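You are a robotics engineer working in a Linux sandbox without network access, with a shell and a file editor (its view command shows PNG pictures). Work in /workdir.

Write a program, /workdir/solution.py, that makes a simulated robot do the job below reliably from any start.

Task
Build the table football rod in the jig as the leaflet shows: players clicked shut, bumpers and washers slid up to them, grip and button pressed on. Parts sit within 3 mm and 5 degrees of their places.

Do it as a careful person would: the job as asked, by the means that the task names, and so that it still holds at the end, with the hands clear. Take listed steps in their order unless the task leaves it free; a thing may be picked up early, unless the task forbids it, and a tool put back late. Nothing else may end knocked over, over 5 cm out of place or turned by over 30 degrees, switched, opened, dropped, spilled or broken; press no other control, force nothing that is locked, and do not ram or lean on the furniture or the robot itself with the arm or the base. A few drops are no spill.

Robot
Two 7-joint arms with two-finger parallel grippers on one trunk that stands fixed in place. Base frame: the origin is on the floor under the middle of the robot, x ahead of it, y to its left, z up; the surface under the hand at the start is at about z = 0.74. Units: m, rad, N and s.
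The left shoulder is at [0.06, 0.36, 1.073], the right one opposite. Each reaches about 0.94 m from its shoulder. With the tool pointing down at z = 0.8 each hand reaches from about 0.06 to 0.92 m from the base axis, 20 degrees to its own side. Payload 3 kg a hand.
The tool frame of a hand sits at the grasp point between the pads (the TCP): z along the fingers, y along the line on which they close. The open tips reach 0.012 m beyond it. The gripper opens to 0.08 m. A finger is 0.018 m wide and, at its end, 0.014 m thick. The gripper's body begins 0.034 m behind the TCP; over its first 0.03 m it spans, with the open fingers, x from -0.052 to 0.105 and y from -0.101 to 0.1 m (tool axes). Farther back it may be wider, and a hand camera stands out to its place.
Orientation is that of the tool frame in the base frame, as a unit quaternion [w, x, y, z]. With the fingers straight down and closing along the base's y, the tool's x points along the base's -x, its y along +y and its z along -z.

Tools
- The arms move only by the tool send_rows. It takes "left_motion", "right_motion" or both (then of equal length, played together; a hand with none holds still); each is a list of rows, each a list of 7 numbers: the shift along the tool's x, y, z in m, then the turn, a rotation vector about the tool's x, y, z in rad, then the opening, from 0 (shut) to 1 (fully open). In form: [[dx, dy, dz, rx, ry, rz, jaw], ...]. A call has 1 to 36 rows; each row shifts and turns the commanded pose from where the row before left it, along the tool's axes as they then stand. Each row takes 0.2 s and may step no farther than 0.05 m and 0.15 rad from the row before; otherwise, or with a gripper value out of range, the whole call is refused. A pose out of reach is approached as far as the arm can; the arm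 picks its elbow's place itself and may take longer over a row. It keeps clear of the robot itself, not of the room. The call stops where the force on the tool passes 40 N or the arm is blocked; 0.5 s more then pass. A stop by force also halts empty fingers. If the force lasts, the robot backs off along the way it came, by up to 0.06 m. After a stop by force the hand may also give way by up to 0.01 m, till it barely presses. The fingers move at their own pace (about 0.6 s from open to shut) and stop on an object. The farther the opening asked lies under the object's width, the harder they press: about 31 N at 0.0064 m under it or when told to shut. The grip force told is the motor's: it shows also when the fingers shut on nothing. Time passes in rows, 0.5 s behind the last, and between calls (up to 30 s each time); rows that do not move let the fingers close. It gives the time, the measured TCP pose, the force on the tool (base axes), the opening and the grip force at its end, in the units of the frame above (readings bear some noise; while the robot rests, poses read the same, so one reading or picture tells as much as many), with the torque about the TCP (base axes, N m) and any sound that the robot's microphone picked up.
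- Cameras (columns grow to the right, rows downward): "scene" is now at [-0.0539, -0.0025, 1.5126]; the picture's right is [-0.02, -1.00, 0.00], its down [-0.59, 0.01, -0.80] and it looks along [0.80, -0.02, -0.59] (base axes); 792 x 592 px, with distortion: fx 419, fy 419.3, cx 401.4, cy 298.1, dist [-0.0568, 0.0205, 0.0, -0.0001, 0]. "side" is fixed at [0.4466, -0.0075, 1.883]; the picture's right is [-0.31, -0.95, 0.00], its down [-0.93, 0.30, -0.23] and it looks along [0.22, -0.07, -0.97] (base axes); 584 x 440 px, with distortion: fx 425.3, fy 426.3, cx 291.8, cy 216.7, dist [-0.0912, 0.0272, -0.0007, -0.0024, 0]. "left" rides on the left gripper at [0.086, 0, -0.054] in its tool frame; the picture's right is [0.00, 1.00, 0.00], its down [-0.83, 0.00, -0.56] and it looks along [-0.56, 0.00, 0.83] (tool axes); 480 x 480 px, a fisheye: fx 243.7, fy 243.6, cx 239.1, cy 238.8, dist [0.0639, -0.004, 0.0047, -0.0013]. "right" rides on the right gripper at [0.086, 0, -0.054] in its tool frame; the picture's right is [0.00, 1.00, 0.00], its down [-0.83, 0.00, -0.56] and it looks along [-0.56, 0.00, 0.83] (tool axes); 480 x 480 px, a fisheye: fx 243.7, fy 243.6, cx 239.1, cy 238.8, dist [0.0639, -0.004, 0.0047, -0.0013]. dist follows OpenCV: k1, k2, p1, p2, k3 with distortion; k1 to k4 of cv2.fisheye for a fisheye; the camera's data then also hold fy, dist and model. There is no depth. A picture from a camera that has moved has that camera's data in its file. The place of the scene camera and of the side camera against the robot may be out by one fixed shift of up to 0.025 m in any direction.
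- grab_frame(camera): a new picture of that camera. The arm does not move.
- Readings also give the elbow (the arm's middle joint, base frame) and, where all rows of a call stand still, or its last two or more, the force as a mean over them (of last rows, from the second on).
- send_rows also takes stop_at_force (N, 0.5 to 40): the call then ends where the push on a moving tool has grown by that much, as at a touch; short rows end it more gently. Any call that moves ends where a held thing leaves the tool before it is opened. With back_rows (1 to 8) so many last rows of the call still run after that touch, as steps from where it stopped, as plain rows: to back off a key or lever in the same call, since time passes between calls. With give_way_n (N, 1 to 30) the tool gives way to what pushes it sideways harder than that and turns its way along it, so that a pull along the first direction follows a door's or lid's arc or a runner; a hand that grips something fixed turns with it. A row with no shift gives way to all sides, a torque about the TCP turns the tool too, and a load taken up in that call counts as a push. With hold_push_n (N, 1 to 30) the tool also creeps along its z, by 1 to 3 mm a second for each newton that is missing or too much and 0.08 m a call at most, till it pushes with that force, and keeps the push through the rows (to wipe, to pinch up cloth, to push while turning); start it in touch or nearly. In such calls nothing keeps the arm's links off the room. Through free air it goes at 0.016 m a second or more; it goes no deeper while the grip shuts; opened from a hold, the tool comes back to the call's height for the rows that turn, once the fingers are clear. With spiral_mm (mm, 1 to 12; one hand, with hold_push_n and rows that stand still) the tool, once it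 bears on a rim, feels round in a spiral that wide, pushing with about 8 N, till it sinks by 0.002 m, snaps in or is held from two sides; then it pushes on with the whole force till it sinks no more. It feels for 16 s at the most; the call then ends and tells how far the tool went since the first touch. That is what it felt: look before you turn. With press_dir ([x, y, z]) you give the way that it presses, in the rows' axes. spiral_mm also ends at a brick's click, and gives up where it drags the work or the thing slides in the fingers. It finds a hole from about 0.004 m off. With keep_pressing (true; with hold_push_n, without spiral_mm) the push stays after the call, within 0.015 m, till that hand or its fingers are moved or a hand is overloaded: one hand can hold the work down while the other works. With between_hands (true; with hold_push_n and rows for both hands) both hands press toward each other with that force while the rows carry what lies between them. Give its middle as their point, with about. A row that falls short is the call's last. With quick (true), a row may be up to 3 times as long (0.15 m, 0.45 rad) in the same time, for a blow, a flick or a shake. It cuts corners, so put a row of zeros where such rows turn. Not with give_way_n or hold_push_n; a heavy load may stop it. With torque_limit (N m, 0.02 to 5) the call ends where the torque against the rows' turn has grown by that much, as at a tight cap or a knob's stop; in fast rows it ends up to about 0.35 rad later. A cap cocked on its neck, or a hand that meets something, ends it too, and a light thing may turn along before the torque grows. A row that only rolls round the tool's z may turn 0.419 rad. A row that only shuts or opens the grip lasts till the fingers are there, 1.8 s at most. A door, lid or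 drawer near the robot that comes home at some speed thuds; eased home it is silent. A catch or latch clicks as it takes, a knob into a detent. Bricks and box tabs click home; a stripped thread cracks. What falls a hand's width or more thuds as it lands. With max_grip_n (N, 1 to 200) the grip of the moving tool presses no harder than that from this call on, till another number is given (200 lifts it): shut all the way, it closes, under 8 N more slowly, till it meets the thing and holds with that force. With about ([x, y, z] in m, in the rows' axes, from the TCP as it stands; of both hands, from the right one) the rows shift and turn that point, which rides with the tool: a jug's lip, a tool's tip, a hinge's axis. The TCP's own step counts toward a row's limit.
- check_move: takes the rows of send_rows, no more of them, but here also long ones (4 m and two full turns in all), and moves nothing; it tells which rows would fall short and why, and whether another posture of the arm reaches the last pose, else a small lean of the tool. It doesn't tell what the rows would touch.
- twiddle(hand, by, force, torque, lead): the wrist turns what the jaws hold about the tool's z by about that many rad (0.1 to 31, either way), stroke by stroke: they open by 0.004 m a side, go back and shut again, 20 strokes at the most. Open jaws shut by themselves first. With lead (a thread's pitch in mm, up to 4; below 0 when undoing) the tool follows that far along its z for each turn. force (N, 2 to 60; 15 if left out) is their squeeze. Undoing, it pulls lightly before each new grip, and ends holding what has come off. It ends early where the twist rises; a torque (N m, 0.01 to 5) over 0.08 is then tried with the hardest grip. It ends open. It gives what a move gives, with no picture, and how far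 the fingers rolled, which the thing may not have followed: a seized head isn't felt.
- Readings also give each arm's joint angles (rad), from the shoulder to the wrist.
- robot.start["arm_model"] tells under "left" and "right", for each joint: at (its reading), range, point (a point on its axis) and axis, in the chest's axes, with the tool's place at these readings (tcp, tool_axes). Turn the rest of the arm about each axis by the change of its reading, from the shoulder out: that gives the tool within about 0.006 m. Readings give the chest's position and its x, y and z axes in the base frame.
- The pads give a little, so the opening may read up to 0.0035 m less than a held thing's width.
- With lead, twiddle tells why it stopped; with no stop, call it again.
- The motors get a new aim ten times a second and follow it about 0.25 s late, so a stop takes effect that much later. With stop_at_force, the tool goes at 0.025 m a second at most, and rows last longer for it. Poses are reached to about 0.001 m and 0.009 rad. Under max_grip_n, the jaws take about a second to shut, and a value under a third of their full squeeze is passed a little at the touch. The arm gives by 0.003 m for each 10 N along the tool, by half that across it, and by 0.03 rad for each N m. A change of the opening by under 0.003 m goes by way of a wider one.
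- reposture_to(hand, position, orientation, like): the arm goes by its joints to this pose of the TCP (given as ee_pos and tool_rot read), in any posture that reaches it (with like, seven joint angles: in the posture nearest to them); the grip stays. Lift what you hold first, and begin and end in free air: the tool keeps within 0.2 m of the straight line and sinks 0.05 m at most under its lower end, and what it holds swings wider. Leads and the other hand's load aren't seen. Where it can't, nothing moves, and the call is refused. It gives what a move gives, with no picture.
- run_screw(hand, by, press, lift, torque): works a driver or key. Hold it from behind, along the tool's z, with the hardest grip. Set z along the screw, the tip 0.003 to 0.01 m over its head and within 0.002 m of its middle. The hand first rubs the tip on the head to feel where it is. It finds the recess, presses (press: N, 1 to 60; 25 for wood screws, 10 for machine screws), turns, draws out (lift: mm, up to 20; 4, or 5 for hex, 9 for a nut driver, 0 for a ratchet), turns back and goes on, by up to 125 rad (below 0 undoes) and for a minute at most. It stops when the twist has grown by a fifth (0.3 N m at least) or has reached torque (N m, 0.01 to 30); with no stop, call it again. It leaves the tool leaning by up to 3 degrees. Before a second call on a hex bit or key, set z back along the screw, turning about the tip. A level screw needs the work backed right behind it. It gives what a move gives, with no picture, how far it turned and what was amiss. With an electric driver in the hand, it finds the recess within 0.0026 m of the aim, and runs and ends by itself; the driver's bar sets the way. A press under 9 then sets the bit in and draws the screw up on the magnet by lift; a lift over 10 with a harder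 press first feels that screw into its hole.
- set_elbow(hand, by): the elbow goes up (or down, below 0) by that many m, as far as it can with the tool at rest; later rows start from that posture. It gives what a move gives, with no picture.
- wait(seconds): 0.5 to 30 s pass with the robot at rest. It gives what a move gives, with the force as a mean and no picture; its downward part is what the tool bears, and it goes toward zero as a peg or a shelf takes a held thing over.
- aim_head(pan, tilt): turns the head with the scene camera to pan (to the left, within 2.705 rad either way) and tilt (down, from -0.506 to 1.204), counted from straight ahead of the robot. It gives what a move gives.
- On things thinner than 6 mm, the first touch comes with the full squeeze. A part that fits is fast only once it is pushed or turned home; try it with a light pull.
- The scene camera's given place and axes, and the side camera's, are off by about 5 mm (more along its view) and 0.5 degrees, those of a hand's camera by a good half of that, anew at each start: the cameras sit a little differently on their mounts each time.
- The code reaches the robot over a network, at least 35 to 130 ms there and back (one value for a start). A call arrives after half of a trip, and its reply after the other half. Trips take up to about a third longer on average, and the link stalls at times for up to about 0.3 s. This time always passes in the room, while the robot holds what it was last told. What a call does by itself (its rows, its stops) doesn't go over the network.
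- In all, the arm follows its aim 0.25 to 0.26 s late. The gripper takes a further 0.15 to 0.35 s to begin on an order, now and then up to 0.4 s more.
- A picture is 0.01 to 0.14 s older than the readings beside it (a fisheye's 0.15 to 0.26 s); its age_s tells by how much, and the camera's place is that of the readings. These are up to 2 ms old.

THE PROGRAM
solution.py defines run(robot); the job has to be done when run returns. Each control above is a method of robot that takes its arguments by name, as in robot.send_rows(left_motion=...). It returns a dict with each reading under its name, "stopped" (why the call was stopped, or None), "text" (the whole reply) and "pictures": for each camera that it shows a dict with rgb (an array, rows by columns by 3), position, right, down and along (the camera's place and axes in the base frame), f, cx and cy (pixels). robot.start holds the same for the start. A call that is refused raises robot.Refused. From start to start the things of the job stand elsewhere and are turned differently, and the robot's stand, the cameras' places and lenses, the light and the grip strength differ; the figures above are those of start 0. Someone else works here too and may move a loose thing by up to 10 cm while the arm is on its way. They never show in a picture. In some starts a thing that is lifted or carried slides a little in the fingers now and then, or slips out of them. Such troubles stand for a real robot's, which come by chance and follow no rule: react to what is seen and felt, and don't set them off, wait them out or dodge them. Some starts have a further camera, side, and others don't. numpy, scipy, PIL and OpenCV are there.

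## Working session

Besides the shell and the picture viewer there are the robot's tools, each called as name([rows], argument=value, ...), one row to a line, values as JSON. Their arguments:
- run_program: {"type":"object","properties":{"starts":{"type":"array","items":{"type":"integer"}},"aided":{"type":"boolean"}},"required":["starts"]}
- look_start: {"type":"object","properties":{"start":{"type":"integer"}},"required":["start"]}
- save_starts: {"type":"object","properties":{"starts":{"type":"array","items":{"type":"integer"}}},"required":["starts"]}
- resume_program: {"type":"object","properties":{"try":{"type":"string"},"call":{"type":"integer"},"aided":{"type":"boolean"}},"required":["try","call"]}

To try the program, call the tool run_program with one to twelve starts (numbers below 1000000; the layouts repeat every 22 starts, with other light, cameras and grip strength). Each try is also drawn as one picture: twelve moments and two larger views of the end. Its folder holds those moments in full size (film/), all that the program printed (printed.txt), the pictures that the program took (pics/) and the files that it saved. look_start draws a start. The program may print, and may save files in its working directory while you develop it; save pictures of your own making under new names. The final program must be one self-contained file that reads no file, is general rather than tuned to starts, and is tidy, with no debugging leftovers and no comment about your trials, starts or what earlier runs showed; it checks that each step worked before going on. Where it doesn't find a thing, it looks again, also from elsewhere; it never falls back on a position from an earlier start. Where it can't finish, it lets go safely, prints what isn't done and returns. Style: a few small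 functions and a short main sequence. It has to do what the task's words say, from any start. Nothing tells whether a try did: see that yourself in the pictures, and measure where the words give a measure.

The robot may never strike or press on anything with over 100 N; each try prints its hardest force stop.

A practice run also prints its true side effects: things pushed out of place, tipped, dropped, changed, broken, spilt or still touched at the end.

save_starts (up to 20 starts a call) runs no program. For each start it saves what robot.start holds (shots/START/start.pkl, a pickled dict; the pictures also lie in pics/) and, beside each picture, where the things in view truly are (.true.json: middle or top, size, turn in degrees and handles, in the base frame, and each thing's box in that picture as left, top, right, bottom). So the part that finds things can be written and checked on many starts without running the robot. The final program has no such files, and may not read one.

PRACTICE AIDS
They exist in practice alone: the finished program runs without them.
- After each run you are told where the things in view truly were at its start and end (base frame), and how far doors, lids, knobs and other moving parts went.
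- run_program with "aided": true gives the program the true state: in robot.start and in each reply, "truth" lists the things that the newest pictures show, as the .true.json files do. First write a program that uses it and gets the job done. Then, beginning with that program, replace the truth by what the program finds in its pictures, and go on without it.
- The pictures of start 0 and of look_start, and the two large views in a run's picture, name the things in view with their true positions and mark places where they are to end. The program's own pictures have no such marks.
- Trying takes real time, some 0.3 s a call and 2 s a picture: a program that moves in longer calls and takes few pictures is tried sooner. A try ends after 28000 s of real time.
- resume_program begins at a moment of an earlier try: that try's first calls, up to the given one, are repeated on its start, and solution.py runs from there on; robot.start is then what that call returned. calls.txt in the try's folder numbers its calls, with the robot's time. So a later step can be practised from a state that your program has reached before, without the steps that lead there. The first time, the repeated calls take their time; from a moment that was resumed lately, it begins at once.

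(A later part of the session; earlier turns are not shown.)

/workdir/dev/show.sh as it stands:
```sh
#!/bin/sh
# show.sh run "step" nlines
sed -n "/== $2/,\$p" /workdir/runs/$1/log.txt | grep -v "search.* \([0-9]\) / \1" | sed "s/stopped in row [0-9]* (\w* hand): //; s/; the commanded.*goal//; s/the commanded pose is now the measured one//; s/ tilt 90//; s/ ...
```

```bash
cd /workdir; for r in 10 13; do sh dev/show.sh 030_start$r "right pegged" 150 150 | grep -v "creep\|STOP" | sed '/state[23]/q' | cut -c1-150 | tail -42; echo; done; sh dev/show.sh 030_start11 "survey" 8 330
```

```text
 fit pegged [v022, v023] q0.99 [655.2 119.1 746.1] d [0.1 0.1 -0.3 0.3 0. 0. ] err [0.2 0.2 -0.3] -0.4 tilt 0
 hop right last cost 0.6 open 50 [643. 119. 753. 0. -0. 0. -0.] -> [798. -130. 793. -0. 0. 0. -0.]
## inject drop pegged shell row 9 of 13 right [796.9 -126.9 823. ]
## middle pegged shell: injected drop
 state0
 fit pegged [v032] q0.95 [580. 8.5 746.4] d [-0. 0.5 -0. -0.1 -0.7 -0.1] err [0.1 -0.4 -0. ] 0.1 tilt 0
 fit pegged [v032, v033] q0.95 [579.9 8.4 746.4] d [-0.1 -0.1 -0. -0. -0.5 0. ] err [-0.1 -0.5 -0. ] 0.1 tilt 0
 hop right via cost 13.6 open 36 [583. -25. 753. -0. -0. 0. 95.] -> [565. -34. 753. 0. -0. 0. 90.]
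 fit pegged [v034] q0.93 [565.3 1.7 776.4] d [0.2 0.2 -0.4 -0. 0.1 -0.1] err [0.2 -0.3 -0.9] -0.1 tilt 0
 gap -0.2
 fit pegged [v035] q1.00 [563.4 0.4 746.1] d [-1.7 0.3 -0.3 -0.3 -0.4 0. ] err [0.4 -0.6 -0.2] -0.1 tilt 0
 fit pegged [v035, v036] q1.00 [563.4 0.4 746.2] d [-0. 0. -0.2 -0.2 0.1 -0. ] err [0.3 -0.6 -0.2] -0.1 tilt 0
 hop right last cost 0.6 open 50 [563. -12. 753. 0. 0. -0. 90.] -> [798. -130. 793. -0. 0. 0. -0.]
## inject drop pegged shell row 3 of 17 right [660. -62.5 816.5]
## middle pegged shell: injected drop
 state1
 fit pegged [v041] q0.93 [810.2 -299.9 786.8] d [-0.2 0.6 0. -1.6 1.8 -0.5] err [-0.8 0.1 0.6] -0.2 tilt 0
 fit pegged [v041, v042] q0.85 [810.9 -299.7 785.8] d [0.7 0.2 -1. -0.1 -1.1 -0.2] err [-0.1 0.4 -0.8] -0.4 tilt 0
 hop right last cost 0.6 open 50 [799. -300. 793. 1. -0. 0. -0.] -> [798. -130. 793. -0. 0. 0. -0.]
 fit pegged [v043] q0.86 [810.7 -128. 817.5] d [-0.1 0.3 0.8 -0.1 -0.1 0.3] err [-0.3 -0.1 -0.1] 0.4 tilt 1
 gap 0.0
 fit pegged [v044, v045] q0.88 [809.9 -128.9 786.3] d [-0.5 0.9 -0.1 0.5 0.3 0.5] err [-0.1 -0. -0. ] -0.5 tilt 0
== left pegged shell (call 187, real 475s) [17 57 1 62 -1 61 18] [-22 17 3 107 -1 56 -18]
 fit pegged [v046] q1.00 [598.7 -23.9 746.4] d [-0.7 0.5 -0.1 -0. 0.4 -0.3] err [0.2 0.1 -0.1] -0.3 tilt 0
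 fit pegged [v046, v047] q1.00 [598.6 -23.9 746.8] d [-0.1 0. 0.3 -0. 1.8 0.1] err [0.1 0.1 0.3] -0.2 tilt 0
 hop right via cost 0.0 open 0 [599. -34. 765. -0. -0. 0. 0.] -> [577. -14. 765. -0. -0. 0. 0.]
 c194 t369 r [576.8 -13.7 770.2] w0.0 F [-0.3 -0.9 4.3] {hold_p: 4} 
 fit pegged [v048] q0.98 [577.8 -5.3 746.4] d [1.7 -1.6 -0.1 0.2 0.3 0.5] err [0.5 -0.3 -0.2] 0.2 tilt 0
 fit pegged [v048, v049] q0.96 [577.8 -5.3 746.4] d [-0.1 -0.2 -0.1 0.1 1. -0.2] err [0.4 -0.2 -0.2] 0.1 tilt 0
 hop left last cost 4.6 open 50 [579. -20. 755. 12. 1. -0. -86.] -> [796. 40. 795. -0. -12. 0. -180.]
 fit pegged [v050] q0.61 [808.9 43.8 816.2] d [-0.2 -0.1 0.1 -0. 0.2 -0.4] err [-0.1 0.7 -0.3] -0.9 tilt 0
 gap 0.0
 fit pegged [v051, v052] q0.86 [810.1 40.5 785.3] d [-0.2 0.3 -1.2 -0.6 0.4 0.2] err [-0.9 0.5 -1.1] 0.2 tilt 0
== room for the rod (call 221, real 529s) [-9 17 -11 107 4 56 -21] [4 62 33 63 -42 54 -137]
== rod (call 221, real 530s) [-9 17 -11 107 4 56 -21] [4 62 33 63 -42 54 -137]
 fit rod [v053] q0.96 [905.5 -439.9 778.1] d [1.6 0.8 1.1 -0. -0. -0. ] err [0.5 0.1 0.8] 
 fit rod [v053, v054] q0.79 [905.6 -439. 775.5] d [-0.1 0.5 -1.4 0.4 -0. 0. ] err [0.6 1. 0.9] 
 hop right last cost 0.1 open 50 [748. -609. 753. -0. 0. 0. -21.] -> [791. -130. 806. -0. 0. 0. -0.]
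 gap 0.4
 fit rod [v055, v056] q0.96 [809.3 -476.2 783.2] d [-1. -1.5 -9.8 0.4 0. -0. ] err [-0.6 -1.2 -6.5] tilt 92
## rod: the rod does not lie in the shells
 state2

 hop left via cost 17.1 open 38 [581. -119. 755. -12. -1. 0. -84.] -> [575. -120. 755. -12. 0. 0. -90.]
 fit pegged [v018] q0.89 [575.5 -200.5 776.4] d [-0.2 -0.5 -0.3 -0.1 0.4 -0.5] err [0.6 1.5 -0.9] -0.1 tilt 0
 gap -0.2
 fit pegged [v019] q1.00 [576.3 -200.4 746.2] d [0.6 -0.6 -0.2 0. 0.2 0.1] err [0.3 0.6 -0.3] 0.0 tilt 0
 fit pegged [v019, v020] q0.99 [576.1 -200.6 746. ] d [-0.2 -0.2 -0.5 0.2 0.2 0.1] err [0.1 0.4 -0.4] 0.1 tilt 0
 hop right last cost 0.0 open 50 [576. -188. 753. -0. 0. 0. -90.] -> [798. -300. 793. 0. -0. 0. -0.]
 fit pegged [v021] q0.78 [810.4 -302.2 815.3] d [0.3 0.2 0.1 -0.1 -1. -0. ] err [-0.6 -0.2 -0.6] -0.1 tilt 0
 gap 0.1
 fit pegged [v022, v023] q0.82 [810.5 -299.7 786.4] d [0.1 -0. 0. 0.7 -0.2 -0.3] err [-0.5 0.4 -0.1] -0.3 tilt 0
== middle pegged shell (call 87, real 189s) [-1 50 8 75 -8 56 9] [-7 17 -13 107 4 56 -22]
 fit pegged [v024] q1.00 [618.1 184.8 746.9] d [-0.6 0.5 0.5 0. 0.3 -0.2] err [0.2 -0. 0.3] -0.4 tilt 0
 fit pegged [v024, v025] q0.96 [618.2 184.5 746.7] d [0.3 -0.3 0.3 -0.6 -0.1 0.1] err [0.4 -0.3 0.2] -0.4 tilt 0
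 hop right last cost 2.7 open 50 [630. 188. 753. -0. -0. 0. 196.] -> [798. -130. 793. 0. -0. 0. -0.]
## inject drop pegged shell row 23 of 30 right [798.7 -130. 842.4]
## middle pegged shell: injected drop
 state0
 fit pegged [v034] q0.86 [792.1 -67.8 760.2] d [0.1 -0.3 0.2 -0.5 -0.4 -0.2] err [-0. 0.3 -0.4] -0.6 tilt 0
 fit pegged [v034, v035] q0.84 [792.2 -67.8 760.2] d [0. 0. -0. 0.1 -0.1 0. ] err [0. 0.4 -0.5] -0.6 tilt 0
 hop right last cost 2.4 open 50 [778. -64. 769. -3. -12. 0. -16.] -> [796. -130. 795. 0. -12. 0. -0.]
## inject drop pegged shell row 3 of 8 right [796.7 -126.5 826.2]
## middle pegged shell: injected drop
 state1
 fit pegged [v040] q0.84 [810.2 -299.6 787.2] d [-0.7 -0.1 -1.8 0.3 2.6 -0.2] err [-0.8 0.5 0.9] -0.2 tilt 0
 fit pegged [v040, v041] q0.77 [810.4 -299.5 786. ] d [0.2 0.1 -1.2 0.9 -0.6 -0. ] err [-0.6 0.6 -0.5] -0.2 tilt 0
 hop right last cost 0.6 open 50 [798. -299. 793. 0. -0. 0. -0.] -> [798. -130. 793. 0. -0. 0. -0.]
 fit pegged [v042] q0.80 [810.4 -130.9 816.1] d [0.2 0.2 0.6 0. -0.7 -0. ] err [0.4 0.2 0.2] -0.2 tilt 0
 gap 0.2
 fit pegged [v043, v044] q0.84 [810.7 -129.2 786.1] d [0.4 0.5 -0.4 -0.1 -0.3 0. ] err [-0.3 -0.2 -0.5] 0.0 tilt 0
== left pegged shell (call 171, real 448s) [12 58 9 61 -9 62 21] [-12 17 -7 107 3 56 -21]
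 fit pegged [v045] q0.96 [761. 363.5 746.3] d [-0.4 0.2 -0.1 -0.1 -0.3 -0. ] err [-0.3 -0.1 -0.3] -0.4 tilt 0
 fit pegged [v045, v046] q0.89 [760.8 363.7 746.6] d [-0.1 0.1 0.1 -0. -0.1 -0.1] err [-0.6 0. 0.1] -0.5 tilt 0
 hop left last cost 2.6 open 50 [747. 367. 755. -3. -12. 0. -13.] -> [796. 40. 795. 0. -12. 0. -0.]
 fit pegged [v047] q0.71 [809.4 40.4 813.8] d [0.4 0.2 -0.9 -0.2 -4.1 0.2] err [-0.6 0.5 -0.4] -0.2 tilt 4
 gap -0.2
 fit pegged [v048, v049] q0.78 [809.4 40.4 787. ] d [-1. 0.1 0.5 1.2 0.3 0.1] err [-1.6 0.3 0.6] 0.1 tilt 0
== room for the rod (call 197, real 487s) [-21 18 3 106 -1 57 -18] [28 59 -7 61 3 53 24]
 fit stripe [v050] q0.96 [826.6 -474.7 746.1] d [-1.5 -1.1 -0.4 0.9 -0.5 -0.6] err [0.6 0.5 0.3] 0.1 tilt 0
 fit stripe [v050, v051] q0.96 [826.3 -474.8 745.9] d [-0.3 -0. -0.5 0.1 -0.3 -0.1] err [0.3 0.5 -0.1] 0.0 tilt 0
 hop right via cost 4.7 open 50 [821. -456. 753. -0. -0. 0. -75.] -> [726. -440. 753. 0. -0. 0. 0.]
## inject drop striped shell row 0 of 15 right [802.8 -452.9 779.4]
## room for the rod: injected drop
 state2

== survey (call 0, real 0s) [8 -25 5 143 3 62 12] [28 -2 5 133 0 49 33]
 q l [43. 80. -16. 27. -3. 61. 61.] [left hand out of reach, approached as far as the arm can: row 4 (row 4: the arm is stretched; short by 0.004 m and 0.07 rad)]
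 c21 t40 l [755. -134.5 848.3] w80.0 F [-0.5 0.4 -0.6] {} out of reach 
## survey: out of reach
 state0
jig [810. -129.5 793.3 0. 0. 0. ] [-0.3 1.8 -3.3 -0.2 0. 0.2] [-1.4 0.8 -4. -0.2 -0.1 -0.1]
== right pegged shell (call 64, real 204s) [-14 22 2 98 -1 59 -12] [25 24 -10 96 4 60 14]
 fit pegged [v032] q1.00 [560. 89.6 746.3] d [-0.6 0.9 -0.5 0.1 -0.5 -0.2] err [0.4 0.7 -0.2] -0.0 tilt 0
```

View /workdir/runs/030_start10/film.png

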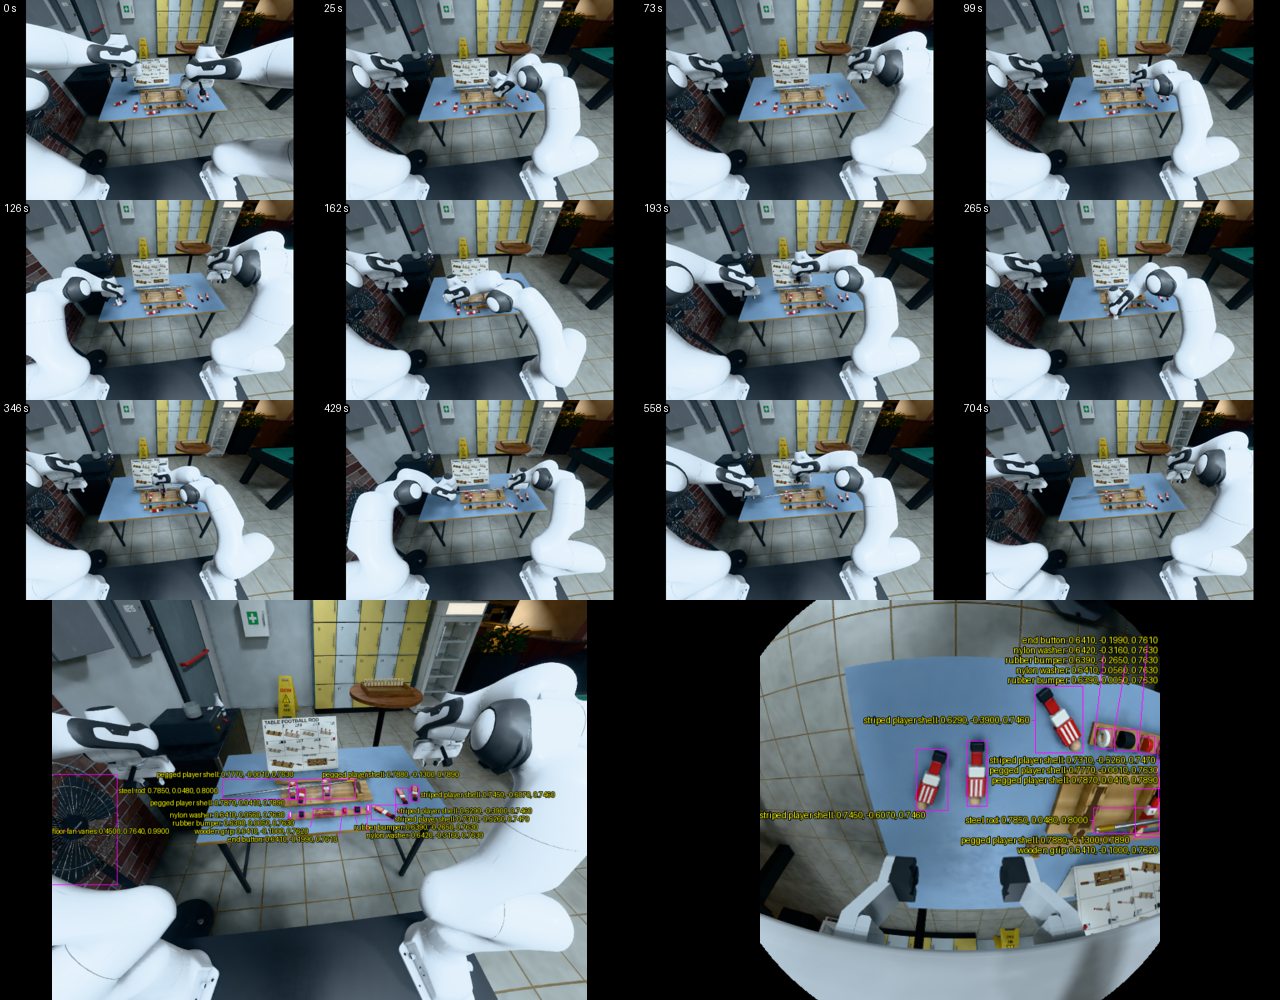

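```bash
cd /workdir && wc -l src/*.py && cat src/c_search.py
```

```text
  220 src/a_motion.py
  249 src/b_vision.py
  136 src/c_search.py
  179 src/d_plan.py
  147 src/e_bench.py
  370 src/f_job.py
 1301 total
# ---------------------------------------------------------------- the kit

class Kind:
    """A sort of part. marks are (x, y, z, colour, weight); stances are its likely poses, the usual one first."""

    def __init__(self, name, outline, marks, low, high, stances, least):
        self.name, self.outline, self.marks, self.stances, self.least = name, outline, np.array(marks, float), stances, least
        self.low, self.high = np.array(low, float), np.array(high, float)

    def score(self, seen):
        """The weighted share of the marks that have their colours; seen gives the shade at each mark."""
        weights = self.marks[:, 4]
        return sum(weight * shade for weight, shade in zip(weights, seen)) / weights.clip(0).sum()

    def resembles(self, view, T):
        return self.score(view.shades_at(apply(T, self.marks[None, :, :3]))[self.marks[:, 3].astype(int), 0, range(len(self.marks))])


def lying(*heights):
    return [shift(z=z) for z in heights]


def flat(*heights):
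    return [shift(z=z) @ spin(X, 90) for z in heights]


def ring_marks(colour, radius, *ys):
    top = [(*ray * radius + Y * y, colour, 1) for ray in RAYS[3:15:3] for y in ys]
    return top + [(x, 0, 0, colour, -2 * len(ys)) for x in (-24, 24)]


BODY = [(-78, 0, 6, DARK, 2), (-62, 0, 3, RED, 1), (-50, 0, 3, RED, 1), (-34, -8, 6, WHITE, 1), (-34, 8, 6, WHITE, 1), (29, 0, 5, DARK, -1)]
CHEST = [(x, y, 6.4) for x in (-16, 11) for y in (-8, 0, 8)]
SHELL = (-86, -17, -6.5), (40, 17, 6.5), lying(6.5, 18.5, 46.5), 0.6
PEGGED = Kind('pegged shell', pegged_outline, BODY + [(*p, RED, 0.7) for p in CHEST], *SHELL)
STRIPED = Kind('striped shell', striped_outline, BODY + [(*p, RED, -0.5) for p in CHEST], *SHELL)
BUMPER = Kind('bumper', bumper_outline, ring_marks(DARK, 11, -7, 7), (-15, -12, -15), (15, 12, 15), lying(22.5, 15) + flat(12, 24), 0.55)
WASHER = Kind('washer', washer_outline, ring_marks(WHITE, 13, 0), (-15, -3.5, -15), (15, 3.5, 15), lying(22.5, 15) + flat(3.5, 15.5), 0.5)
GRIP = Kind('grip', grip_outline, ring_marks(BROWN, 10, -43, -14, 14, 43), (-14.5, -48, -14.5), (14.5, 48, 14.5),
            lying(22, 14.5), 0.45)
BUTTON = Kind('button', button_outline, ring_marks(RED, 10, -2, 2), (-13, -6, -13), (13, 14, 13),
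              [T @ spin(X, 4) for T in lying(20.8, 13)] + flat(6, 18), 0.5)
ROD = Kind('rod', rod_outline, [(x, y, 0, YELLOW, weight) for y in (-16, 0, 16) for x, weight in ((0, 1), (-12, -0.5), (12, -0.5))]
           + [(0, 32, 0, YELLOW, -1), (0, 50, 0, BLUE, -1), (0, 80, 0, BLUE, -1)], (-7, -25, -7), (7, 645, 7), lying(37, 53), 0.55)
JIG = Kind('jig', jig_outline, [(x, y + side, -13, DARK, weight) for y in (-170, 0, 170) for x, side, weight in
                                ((-70, 0, 1), (-10, -9, 1), (-10, 9, 1), (29, 0, 1), (-60, -14, -1), (-60, 14, -1), (-85, 0, -1))],
           (-100, -235, -53), (52, 235, -41), lying(53), 0.4)
SHELLS, RINGS, PRESSED = (PEGGED, STRIPED), (BUMPER, WASHER), (GRIP, BUTTON)
KIT = {PEGGED: 3, STRIPED: 3, ROD: 1, GRIP: 1, BUMPER: 2, WASHER: 2, BUTTON: 1}


# ---------------------------------------------------------------- finding things

CELL = 2
GRID = np.moveaxis(np.mgrid[-170:370:CELL, -360:360:CELL, 0:1], 0, -1)[:, :, 0]


def corners(T, low, high):
    return apply(T, list(itertools.product(*zip(low, high))))


def open_table(view, points, blue, known):
    """Which points of a level grid lie, as the camera sees them, over the table, within reach and clear of the known parts."""
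    mask, eye, first = np.zeros(blue.shape, np.float32), view.camera[:3, 3], points[0, 0]
    table = np.argwhere(cv2.blur(blue, (5, 5)) > 0.9)[:, ::-1]
    if len(table):
        cv2.fillConvexPoly(mask, cv2.convexHull(table), 1)
    for kind, T in known:
        rays = corners(T, kind.low, kind.high) - eye
        shadow = (eye - first + rays * (first - eye)[2] / np.minimum(rays[:, 2:], -1)) / CELL
        cv2.fillConvexPoly(mask, cv2.convexHull(shadow[:, 1::-1].astype(np.int32)), 0)
    return mask * (points[..., 0] < 925)


def guesses(kind, view, stance, known, count=10):
    """The poses at which the colours in one picture suit a kind best."""
    marks = apply(stance, kind.marks[:, :3])
    middle = marks.mean(0)
    points = GRID + np.r_[view.camera[:2, 3], middle[2]]
    seen = [cv2.blur(shade, (2, 2)) for shade in view.shades_at(points).astype(np.float32)]
    turns = np.arange(0, 360, np.clip(400 / norm(marks - middle).max(), 2, 20).round())
    steps = np.round([apply(spin(Z, turn), marks - middle)[:, :2] / CELL for turn in turns]).astype(int)
    scores = np.array([kind.score(np.roll(seen[int(c)], -s, (0, 1)) for c, s in zip(kind.marks[:, 3], step)) for step in steps])
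    scores *= open_table(view, points, seen[BLUE], known)
    for _ in range(count):
        k, i, j = np.unravel_index(scores.argmax(), scores.shape)
        if scores[k, i, j] < 0.45:
            return
        yield pose(points[i, j], Z * turns[k]) @ pose(-middle) @ stance
        scores[abs(wrap(turns - turns[k])) < 35, max(i - 6, 0):i + 7, max(j - 6, 0):j + 7] = 0


def inside(kind, T, points, margin=0.0):
    local = apply(inv(T), points)
    return ((local > kind.low - margin) & (local < kind.high + margin)).all(-1)


def refit(kind, views, guess, slack, axes=np.eye(3)):
    """The best of several fits that begin round the guess."""
    offsets = [0 * Z] + [sign * slack[k] * axes[:, k] for k in range(3) for sign in (-1, 1) if slack[k] > 3]
    fits = [fit(kind.outline, views, moved(guess, offset), slack, (5, 4, 3, 2), axes) for offset in offsets]
    T = max(fits, key=lambda f: f[1] - norm((f[0] - guess)[:3, 3]) / 200)[0]
    return fit(kind.outline, views, T, slack, (3, 2, 2), axes)


def mistaken(kind, views, T):
    """Whether a shell's shirt shows it to be of the other kind."""
    return kind in SHELLS and (fit(stripes_outline, views, T, [1] * 6, (2, 2))[1] > 0.3) != (kind is STRIPED)


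def verify(kind, views, guess, tilt):
    """How well the pictures bear out a part near this pose (0 if they do not), and its measured pose."""
    T, share = refit(kind, views, guess, [3, 5, max(3, tilt), tilt, tilt, 5], spin(Z, heading(guess))[:3, :3])
    looks = [kind.resembles(view, T) for view in views if view.shows(T[:3, 3])] or [0]
    if share <= kind.least or np.mean(looks) <= 0.4 or mistaken(kind, views, T):
        return 0, T
    return share + max(looks) + 0.05 * len(looks), T


def search(kind, views, table, count, known=()):
    """The poses of up to so many parts of a kind, apart from the known parts (kind, pose). The usual stance is tried first."""
    found, fits = [], []
    for stances, tilt, leeway in (kind.stances[:1], 0.3, 4), (kind.stances[1:], 5 if kind in SHELLS else 0.3, np.inf):
        for stance, view in itertools.product(stances, views if len(found) < count else ()):
            for guess in guesses(kind, view, shift(z=table) @ stance, [*known, *((kind, P) for P in found)]):
                if not any(score and close(guess, P, 7, 20) for score, P in fits):
                    T = fit(kind.outline, [view], guess, [5, 5, 0.1, 0.1, 0.1, 10], (5, 4, 3))[0]
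                    if kind.resembles(view, T) > 0.55:
                        fits.append(verify(kind, views, T, tilt))
        for score, T in sorted(fits, key=lambda f: -f[0]):
            new = len(found) < count and not any(inside(kind, P, apply(T, kind.marks[:, :3].mean(0)), 8) for P in found)
            if score and new and abs(T[2, 3] - table - kind.stances[0][2, 3]) < leeway:
                found.append(T)
    return found
```

```bash
cd /workdir && cat src/e_bench.py
```

```text
# ---------------------------------------------------------------- the bench

LOOKOUTS = [[(700, 170, 1000, 0), (700, 500, 1000, 0)], [(750, 100, 950, -150), (740, 420, 950, -150), (620, 40, 930, 0), (620, 330, 930, 0)]]
NEST_VIEWS = (0, 25, 0, 90), (50, 16, 15, 60), (-70, 0, -15, 60), (-130, 20, 20, 70), (-180, 5, 0, 50)


class Part:
    """A part as last seen. Once it is mounted it has a seat, and is neither searched for nor lifted again."""

    def __init__(self, kind, T):
        self.kind, self.pose, self.seat, self.snapped = kind, T, None, False


class Bench:
    """The arms, the jig and the parts."""

    def __init__(self, robot):
        self.arms = self.right, self.left = Arm(robot, 'right'), Arm(robot, 'left')
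        self.jig, self.ready, self.parts, self.views, self.bare = None, False, [], [], None
        self.lookouts, self.front = itertools.cycle(LOOKOUTS), 0

    @property
    def table(self):
        return self.jig[2, 3] - 53

    def loose(self, kind):
        return [part for part in self.parts if part.kind is kind and part.seat is None]

    def mounted_at(self, seat):
        return next((part for part in self.parts if part.seat is seat), None)

    def others(self, part=None):
        lying = [p for p in self.parts if p is not part and all(p is not arm.load for arm in self.arms)]
        return [(p.kind, p.pose if p.seat is None else p.seat) for p in lying]

    def relief(self, without=None, later=()):
        return Relief(self.jig, [*self.others(without), *later], self.front)

    def is_bare(self, points):
        """Whether the last survey showed the table, or a shell lying on it, at all these points."""
        x, y = np.clip((points[:, :2] - [400, -900]) / 5 + 0.5, 0, [119, 359]).astype(int).T
        return self.bare[x, y].all()

    def rested(self, kind, T):
        """A measured pose, made exact where the part plainly lies in a stance. Tray and rack hold their parts along the jig."""
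        on_jig = inv(self.jig) @ T
        if kind in RINGS + PRESSED and (abs(on_jig[:3, 3] - [-170, 0, -31]) < [10, 200, 8]).all():
            return self.jig @ shift(np.clip(on_jig[0, 3], -172.5, -167), on_jig[1, 3], -53) @ kind.stances[0]
        if kind is ROD and abs(wrap(2 * heading(on_jig))) < 16:
            T = pose(T[:3, 3], Z * heading(self.jig))
        stances = [pose((*T[:2, 3], self.table), Z * heading(T)) @ stance for stance in kind.stances]
        if kind in SHELLS and T[2, 3] < stances[0][2, 3]:
            return stances[0]
        likely = stances if kind in RINGS + PRESSED else stances[:1]
        return next((stance for stance in likely if close(T, stance, 3.5, 3 if kind in SHELLS else 25)), T)

    def pinned(self, kind, T, views):
        """The pose at rest, with its place on the table measured anew."""
        return fit(kind.outline, views, self.rested(kind, T), [3, 3, 0.01, 0.01, 0.01, 0.01], (4, 3, 2))[0]

    def travel(self, goals):
        """Takes hands to their goals, high enough over everything, after parking the other hand."""
        for arm in self.arms:
            if arm not in goals and not close(arm.aim, parked(arm), 30, 30):
                self.park(arm)
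        self.glide(goals)

    def park(self, *arms):
        self.glide({arm: parked(arm) for arm in arms})
        for arm in arms:
            arm.unwind()

    def glide(self, goals):
        rise = 0
        for arm, path in leg({arm: arm.aim for arm in goals}, goals, 15).items():
            if self.jig is not None and not close(raised(arm.aim, (goals[arm] - arm.aim)[2, 3]), goals[arm], 8, 8):
                points = np.vstack([gripper(arm.width), apply(arm.held, underside(arm.load.kind)) if arm.load else gripper(arm.opening)])
                rise = max(rise, self.relief().overlap(np.vstack([apply(T, points) for T in [arm.aim] + path])) + (15 if arm.load else 35))
        detour = [{arm: raised(arm.aim, rise) for arm in goals}, {arm: raised(goal, rise) for arm, goal in goals.items()}]
        go(*detour[:2 * int(rise > 0)], goals, rest=1)

    def look_round(self, lookouts):
        """Pictures of the table from both hands, which take turns in the middle."""
        views = []
        for pair in zip(lookouts, lookouts[::-1]):
            self.travel({arm: hand(x, y * arm.side, z, yaw * arm.side) for arm, (x, y, z, yaw) in zip(self.arms, pair)})
            views += [View(arm) for arm in self.arms]
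        return views

    def find_jig(self):
        """Finds the jig, and from close views of its nests also how the cameras sit on the hands."""
        for T in search(JIG, self.views, 740, 1):
            self.jig, views = pose(T[:3, 3], Z * heading(T)), []
            for arm, (yaw, lean, roll, back) in itertools.product(self.arms, NEST_VIEWS):
                nest = self.jig @ shift(-25, 170 * arm.side, -13) @ spin(X, roll * arm.side)
                self.travel({arm: nest @ hand(yaw=yaw * arm.side, lean=lean) @ shift(z=-back)})
                views.append(View(arm))
            self.jig, share = fit(jig_outline, views, self.jig, [10, 10, 10, 0.02, 0.02, 2], (12, 9, 6, 4, 3, 2, 2, 2), calibrate=self.arms)
            self.ready = share > 0.6

    def take_stock(self):
        """Finds the loose parts in the survey's pictures, and where the table is bare."""
        self.parts = [part for part in self.parts if part.seat is not None]
        for kind, count in KIT.items():
            missing = count - sum(part.kind is kind for part in self.parts)
            self.parts += [Part(kind, self.pinned(kind, T, self.views)) for T in search(kind, self.views, self.table, missing, self.others())]
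        cells = np.moveaxis(np.mgrid[400:1000:5, -900:900:5, self.table:self.table + 1], 0, -1)[:, :, 0]
        self.bare = np.any([view.shades_at(cells)[BLUE] > 0.3 for view in self.views]
                           + [inside(kind, T, cells, 15) for kind, T in self.others() if kind in SHELLS], 0)
        self.front = 390 + 5 * np.argmax(self.bare.sum(1) > 50)

    def survey(self):
        """Looks over the whole table, and again from elsewhere if the jig or a part is missing."""
        self.views = []
        for _ in LOOKOUTS:
            self.views += self.look_round(next(self.lookouts))
            if not self.ready:
                self.find_jig()
            if self.ready:
                self.take_stock()
            if len(self.parts) == sum(KIT.values()):
                return
        if not self.ready:
            raise Trouble('the jig is not to be seen')

    def locate(self, part, views):
        """Measures a part in close pictures. Returns whether it showed in them."""
        kind, on_rod = part.kind, part.seat is not None and part.kind not in SHELLS
        tilt, least = 2 if kind in SHELLS else 0.3, kind.least * (0.7 if on_rod else 1)
        T, share = refit(kind, views, part.pose, [1, 5, 0.3, 0.3, 0.3, 1] if on_rod else [5, 5, 4, tilt, tilt, 0.05 if kind is ROD else 6])
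        if share < least or fit(kind.outline, views[-1:], T, [0.1] * 6, (2,))[1] < 0.75 * least or mistaken(kind, views, T):
            return False
        part.pose = self.pinned(kind, T, views)
        return True

    def find_again(self, part, views):
        """Searches close pictures for a part that has rolled off or been moved."""
        found = search(part.kind, views, self.table, 1, self.others(part))
        if not found:
            raise Trouble(f'the {part.kind.name} is not where it was')
        part.pose = self.pinned(part.kind, found[0], views)


def parked(arm):
    return hand(650, 560 * arm.side, 1000)
```

```bash
cd /workdir && cat src/f_job.py
```

```text
# ---------------------------------------------------------------- handling parts

def take(bench, part, tools, width):
    """Lowers the open hands to their tool poses, grips a part of this width and lifts it a little."""
    bench.travel({arm: raised(tool, 25) for arm, tool in tools.items()})
    creep(tools, -25 * Z, 6, 9, 3)
    if any((arm.pose - tool)[2, 3] > 3.5 for arm, tool in tools.items()):
        raise Trouble(f'the fingers met something on the way to the {part.kind.name}')
    settle(tools, 0.8)
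    set_jaws(tools, 0)
    if not all(-4 < arm.width - width < 0.8 for arm in tools):
        raise Trouble(f'the fingers did not close on the {part.kind.name}')
    for arm, tool in tools.items():
        centred = shift(y=-(inv(arm.pose) @ tool)[1, 3])
        arm.load, arm.held, arm.snapped = part, centred @ inv(arm.pose) @ part.pose, False
    go({arm: raised(arm.aim, 25) for arm in tools}, step=8, stop_at_force=20)


def slide(bench, part, hop):
    """Presses the shut fingers on a shell and draws it over the table."""
    arm, tool = hop.arm, hop.start @ hop.grasp.tool
    bench.travel({arm: raised(tool, 8)})
    move({arm: raised(tool, -4)}, step=2, stop_at_force=2)
    play(leg({arm: arm.aim}, {arm: moved(arm.aim, (hop.end - hop.start)[:3, 3])}, 6), hold_push_n=4, press_dir=(-arm.aim[2, :3]).tolist())
    part.pose = moved(part.pose, (arm.pose - tool)[:3, 3] * [1, 1, 0])
    go({arm: raised(arm.aim, 25)})


def measure_in_hand(arm):
    """Measures how the load has sunk and tipped in the fingers. What shows poorly is left to the sense of touch."""
    view, kind = View(arm), arm.load.kind
    across = view.tool[:3, 1]
    level = unit(np.cross(across, Z))
    slack = [0.5, 0.5, 4, 0.4, 4 if kind in SHELLS else 2 if kind is GRIP else 0.3, 0.4]
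    T, share = refit(kind, [view], view.tool @ arm.held, slack, np.c_[level, across, np.cross(level, across)])
    if share > 0.8 * kind.least:
        arm.held = inv(view.tool) @ T
    elif kind in SHELLS and fit(kind.outline, [view], view.tool @ arm.held, [0.5] * 6, (2,))[1] < 0.25:
        raise Trouble(f'the {kind.name} has slipped in the fingers')


def lower(arms, goal):
    """Lowers the load to a pose until it bears. Returns how far above that pose it stopped."""
    tools = {arm: goal @ inv(arm.held) for arm in arms}
    go({arm: raised(tool, 16) for arm, tool in tools.items()}, step=10)
    creep({arm: raised(tool, -4) for arm, tool in tools.items()}, -20 * Z, 5, 5, 2)
    return max((arm.pose - tool)[2, 3] for arm, tool in tools.items())


def let_go(arms, opening):
    """Opens the fingers and lifts them clear."""
    for arm in arms:
        if arm.load:
            arm.load.pose, arm.load = arm.pose @ arm.held, None
    set_jaws(arms, opening)
    go({arm: raised(arm.aim, 25) for arm in arms}, step=10, rest=1)


def advance(bench, part, path, later=()):
    """Closes in on a part, looking and planning anew on the way, and makes its next hop.

    A hop to a place on the table is completed. The last hop is returned with the part still in the hand.
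    """
    views = []
    for height in 70, 25:
        hop, last = route(bench, part, path, later)
        hop.arm.opening = hop.grasp.opening
        bench.travel({hop.arm: raised(hop.start @ hop.grasp.tool, height)})
        views.append(View(hop.arm))
        if not bench.locate(part, views):
            return bench.find_again(part, views[-1:])
    hop, last = route(bench, part, path, later)
    hop.arm.opening, part.pose = hop.grasp.opening, hop.start
    if last and later:
        return hop
    if not hop.grasp.width:
        return slide(bench, part, hop)
    take(bench, part, {hop.arm: hop.start @ hop.grasp.tool}, hop.grasp.width)
    if last:
        return hop
    bench.travel({hop.arm: raised(hop.end @ inv(hop.arm.held), 30)})
    measure_in_hand(hop.arm)
    if lower([hop.arm], hop.end) > 6:
        raise Trouble(f'something is in the way of the {part.kind.name}')
    let_go([hop.arm], hop.grasp.opening)
    part.pose = bench.rested(part.kind, part.pose)
    return None


def handiest(bench, kind, path):
    """The loose part of a kind that is easiest to bring to a seat."""
    def effort(part):
        try:
            hop, last = route(bench, part, path)
        except Trouble:
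            return np.inf
        return hop.cost + 10 * (not last) + norm((part.pose - path[-1])[:3, 3]) / 100

    if not bench.loose(kind):
        raise Trouble(f'no {kind.name} is to be seen')
    return min(bench.loose(kind), key=effort)


def fetch(bench, part, path):
    """Gets a part into a hand that can take it along the path into its seat."""
    for _ in range(5):
        hop = advance(bench, part, path)
        if hop:
            return hop
    raise Trouble(f'the {part.kind.name} cannot be gripped properly')


def is_seated(bench, arm, part, seat):
    """Looks at a part from where the hand is and from higher up. Returns whether it shows close to its seat."""
    views = [View(arm)]
    go({arm: raised(arm.aim, 35)}, rest=1)
    part.pose = seat
    return bench.locate(part, views + [View(arm)]) and close(part.pose, seat, 3 if part.seat is None else 8, 3.5)


def recover(bench):
    """Puts down what is still held, near where it was taken, and lifts the hands clear."""
    carriers = [arm for arm in bench.arms if arm.load and arm.width > 5]
    if carriers:
        goal = carriers[0].load.pose
        try:
            if not close(carriers[0].pose @ carriers[0].held, goal, 6, 10):
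                bench.travel({arm: raised(goal @ inv(arm.held), 25) for arm in carriers})
                lower(carriers, goal)
        except Trouble as trouble:
            print(f'While putting the {carriers[0].load.kind.name} back: {trouble}')
    for arm in bench.arms:
        arm.opening, arm.load = max(arm.opening, min(arm.width + 14, 80)), None
    play({arm: [arm.aim] * 6 for arm in bench.arms})
    move({arm: raised(arm.aim, max(950 - arm.aim[2, 3], 0)) for arm in bench.arms}, step=15)


# ---------------------------------------------------------------- the leaflet's steps

FEELERS = (0, 0), (0, 1.5), (0, -1.5), (1.5, 0), (-1.5, 0), (0, 3.5), (0, -3.5), (2, 2), (-2, -2), (2, -2), (-2, 2)


def touch(bench, kind, grasps, path):
    """The best hop on which the fingers follow a mounted part along a path."""
    hops = holds(Relief(bench.jig), itertools.product(bench.arms, grasps), kind, path)
    if not hops:
        raise Trouble(f'the {kind.name} is out of reach')
    return hops[0]


def lay_in(bench, kind, seat):
    """Fetches a shell and lowers it into its seat, feeling round for the way in if it sticks."""
    part = handiest(bench, kind, [seat])
    hop = fetch(bench, part, [seat])
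    arm = hop.arm
    bench.travel({arm: raised(seat @ inv(arm.held), 30)})
    measure_in_hand(arm)
    if not bench.relief().admits(arm, raised(seat, 2) @ inv(arm.held), hop.grasp.opening):
        raise Trouble(f'the {kind.name} has slid too far in the fingers')
    if lower([arm], seat) > 2 or kind is STRIPED and not arm.snapped:
        play({arm: [arm.aim] * 3}, hold_push_n=10 if kind is STRIPED else 4, spiral_mm=3, press_dir=(-arm.aim[2, :3]).tolist())
    part.seat, part.snapped = seat if arm.snapped else None, arm.snapped
    let_go([arm], hop.grasp.opening)
    if not is_seated(bench, arm, part, seat) and not arm.snapped:
        raise Trouble(f'the {kind.name} has not gone home')
    part.seat = seat
    return part


def press_shut(bench, part):
    """Presses on the chest of a striped shell with the shut fingertips."""
    _, arm, press, seat, _ = touch(bench, STRIPED, PRESSES, [part.seat])
    arm.opening = 50
    bench.travel({arm: raised(seat @ press.tool, 25)})
    if not is_seated(bench, arm, part, seat):
        part.seat = None
        raise Trouble('a striped shell has come off')
    set_jaws([arm], 0)
    go({arm: raised(seat @ press.tool, 8)}, step=15)
    part.snapped = creep({arm: raised(seat @ press.tool, -8)}, -16 * Z, 12, 8, 2) and (arm.pose - seat @ press.tool)[2, 3] < 2
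    go({arm: raised(arm.aim, 25)})
    if not part.snapped:
        raise Trouble('a player does not shut')


def seat_shell(bench, kind, seat):
    """Lays a pegged shell into its nest, or snaps a striped one onto it."""
    part = bench.mounted_at(seat) or lay_in(bench, kind, seat)
    if kind is STRIPED and not part.snapped:
        press_shut(bench, part)


def clear_rod_ends(bench, seats):
    """Moves striped shells out of places where the gripper will have no room once the rod is in."""
    later = [(ROD, rod_seat(bench))] + [(STRIPED, raised(seat, -13)) for seat in seats]
    for part in bench.loose(STRIPED):
        for _ in range(4):
            if not route(bench, part, seats[1:2], later)[1]:
                advance(bench, part, seats[1:2], later)


def rod_seat(bench):
    return bench.jig @ shift(y=-345)


def rod_grasp(bench, arm, rod):
    """The most upright way for an arm to hold its end of the rod, at both ends of the rod's way."""
    relief = bench.relief(rod)
    for lean, pitch in sorted(itertools.product(range(10, 40, 5), (0, 10, 20)), key=sum):
        grasp = shift(y=327 + 302 * arm.side) @ spin(Y, -lean) @ spin(X, -pitch * arm.side) @ hand(0, 0, 2, -90 * arm.side)
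        if all(relief.admits(arm, T @ grasp, 30) for T in (rod.pose, rod_seat(bench))):
            return grasp
    raise Trouble('there is no room to grip the rod')


def seat_rod(bench):
    """Lifts the rod with both hands and lays it into the shells, the pegs in its holes."""
    if not bench.loose(ROD):
        raise Trouble('the rod is not to be seen')
    rod, seat, arms, views = bench.loose(ROD)[0], rod_seat(bench), bench.arms, []
    grasps = {arm: rod_grasp(bench, arm, rod) for arm in arms}
    bench.right.opening = bench.left.opening = 30
    for height in 70, 25:
        bench.travel({arm: raised(rod.pose @ grasps[arm], height) for arm in arms})
        views.append(View(bench.right))
        if not bench.locate(rod, views):
            raise Trouble('the rod is not where it was')
    take(bench, rod, {arm: rod.pose @ grasps[arm] for arm in arms}, 14)
    bench.travel({arm: raised(seat @ inv(arm.held), 25) for arm in arms})
    if all(lower(arms, seat @ shift(x, y)) > 2.5 for x, y in FEELERS[:5]):
        raise Trouble('the pegs have not found the holes in the rod')
    let_go(arms, 30)
    if not is_seated(bench, bench.right, rod, seat):
        raise Trouble('the rod does not lie in the shells')
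    rod.seat = seat


def thread(arm, entry, depth):
    """Feels for the rod's end with the load, and slides it on until it snaps or is so far past the entry. Returns whether it did."""
    for x, z in FEELERS:
        line = entry @ shift(x, 0, z)
        move({arm: line @ shift(y=-4) @ inv(arm.held)}, step=4, stop_at_force=8)
        creep({arm: line @ shift(y=depth) @ inv(arm.held)}, (depth + 4) * line[:3, 1], 8)
        if arm.snapped or arm.width < 5 or (inv(entry) @ arm.pose @ arm.held)[1, 3] > depth - 4:
            return arm.snapped or arm.width > 5
    move({arm: entry @ shift(y=-4) @ inv(arm.held)}, step=4, stop_at_force=8)
    return False


def put_on(bench, kind, entry, seat):
    """Fetches a round part and puts it onto the rod: a ring only just over the end, the grip and the button all the way."""
    depth = norm((seat - entry)[:3, 3]) + 5 if kind in PRESSED else 16 + 2 * kind.high[1]
    path = [entry, entry @ shift(y=depth)]
    part = handiest(bench, kind, path)
    hop = fetch(bench, part, path)
    arm, rolled = hop.arm, hop.end @ shift(y=-depth)
    for _ in range(2):
        bench.travel({arm: moved(rolled @ shift(y=-12), -30 * X) @ inv(arm.held)})
        measure_in_hand(arm)
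        if thread(arm, rolled, depth):
            part.seat = seat
            let_go([arm], 46)
            part.snapped = arm.snapped
            return part
        if arm.width < 5:
            break
    raise Trouble(f'the {kind.name} does not go onto the rod')


def shortfall(part):
    """How far a round part on the rod is from its seat."""
    return -(inv(part.seat) @ part.pose)[1, 3]


def fork(bench, part):
    """The hop on which the fingers, forked round the rod, come up behind a round part and follow it to its seat."""
    grasp = Grasp(0, shift(y=part.kind.low[1] - 9.5) @ hand(0, 0, 4, 90), 0, 10 if part.kind is BUTTON else 20, False)
    return touch(bench, part.kind, [grasp], [part.seat @ shift(y=-max(shortfall(part), 0) - 8), part.seat])


def push_home(bench, part, beyond):
    """Pushes a round part along the rod, slowly at the last, until it bears or is so far beyond its seat."""
    _, arm, grasp, start, end = fork(bench, part)
    arm.opening, arm.snapped, way = grasp.opening + 12, False, end[:3, 1]
    near, goal = end @ shift(y=-8) @ grasp.tool, end @ shift(y=beyond) @ grasp.tool
    bench.travel({arm: raised(start @ grasp.tool, 25)})
    if creep({arm: start @ grasp.tool}, -25 * Z, 5, 13, 4):
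        raise Trouble(f'the fingers met something behind the {part.kind.name}')
    set_jaws([arm], grasp.opening)
    if not (creep({arm: near}, (near - start @ grasp.tool)[:3, 3], 8, 20, 4) or creep({arm: goal}, (8 + beyond) * way, 8)):
        settle({arm: goal})
    part.pose, part.snapped = arm.pose @ inv(grasp.tool), part.snapped or arm.snapped
    go({arm: moved(arm.aim, -5 * way)}, step=5)
    let_go([arm], 46)


def seat_round(bench, kind, seat, lead):
    """Puts a bumper, a washer, the grip or the button on from a place lead mm before its seat, and sees it home."""
    entry = seat @ shift(y=-lead)
    part = bench.mounted_at(seat) or put_on(bench, kind, entry, seat)
    if shortfall(part) > 4 or kind in PRESSED and not part.snapped:
        push_home(bench, part, 9 * (kind in PRESSED))
    for tolerance in 1, 1.5, 2, 2.5:
        hop = fork(bench, part)
        hop.arm.opening = 46
        bench.travel({hop.arm: raised(hop.end @ hop.grasp.tool, 25)})
        if not is_seated(bench, hop.arm, part, seat):
            part.pose = entry
            push_home(bench, part, 9)
            if shortfall(part) < -6:
                part.seat = None
                raise Trouble(f'the {kind.name} is not on the rod')
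        if shortfall(part) < tolerance:
            return
        push_home(bench, part, 0)
    raise Trouble(f'the {kind.name} does not go home')


def leaflet(bench):
    """The steps in their order, as (what, function, arguments)."""
    nests = {'right': -170, 'middle': 0, 'left': 170}
    ends = {'right': (bench.jig, 370), 'left': (bench.jig @ spin(Z, 180), 300)}
    tops = {name: bench.jig @ shift(0, y, 6.5) for name, y in nests.items()}
    rings = [(f'{name} {kind.name}', seat_round, kind, end @ shift(0, -place, -0.6), length - place + kind.high[1] + 8)
             for kind, place in ((BUMPER, 199), (WASHER, 214.5)) for name, (end, length) in ends.items()]
    return [*((f'{name} pegged shell', seat_shell, PEGGED, raised(top, -13)) for name, top in tops.items()),
            ('room for the rod', clear_rod_ends, list(tops.values())), ('rod', seat_rod),
            *((f'{name} striped shell', seat_shell, STRIPED, top) for name, top in tops.items()), *rings,
            ('grip', seat_round, GRIP, bench.jig @ shift(y=-373), 53), ('button', seat_round, BUTTON, bench.jig @ shift(y=-427), 16),
            *((f'last check of the {what}', *step) for what, *step in rings[:1:-1])]


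def persist(bench, what, step, *arguments):
    """Does a step. After a trouble it frees the hands, looks over the table and tries again."""
    for attempt in range(6):
        try:
            if attempt:
                bench.park(*bench.arms)
                bench.survey()
            step(bench, *arguments)
            return True
        except (Trouble, bench.right.robot.Refused) as trouble:
            print(f'{what}: {trouble}')
            recover(bench)
    return False


def have_sprung(bench):
    """Whether something was heard to pop open since the last call. No player counts as shut after that."""
    popped = any(arm.popped for arm in bench.arms)
    bench.right.popped = bench.left.popped = False
    for part in bench.parts:
        part.snapped &= not (popped and part.kind is STRIPED)
    return popped


def build(bench):
    """Works through the leaflet. Returns the steps that are not done."""
    steps = leaflet(bench)
    players = [step for step in steps if step[2:3] == (STRIPED,)]
    while steps and persist(bench, *steps[0]):
        steps = (players if have_sprung(bench) else []) + steps[1:]
    return [step[0] for step in steps]


def run(robot):
    bench = Bench(robot)
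    undone = build(bench) if persist(bench, 'survey', Bench.survey) else ['every step']
    persist(bench, 'parking', Bench.park, *bench.arms)
    print('Not done: ' + ', '.join(undone) if undone else 'The rod is built.')
```

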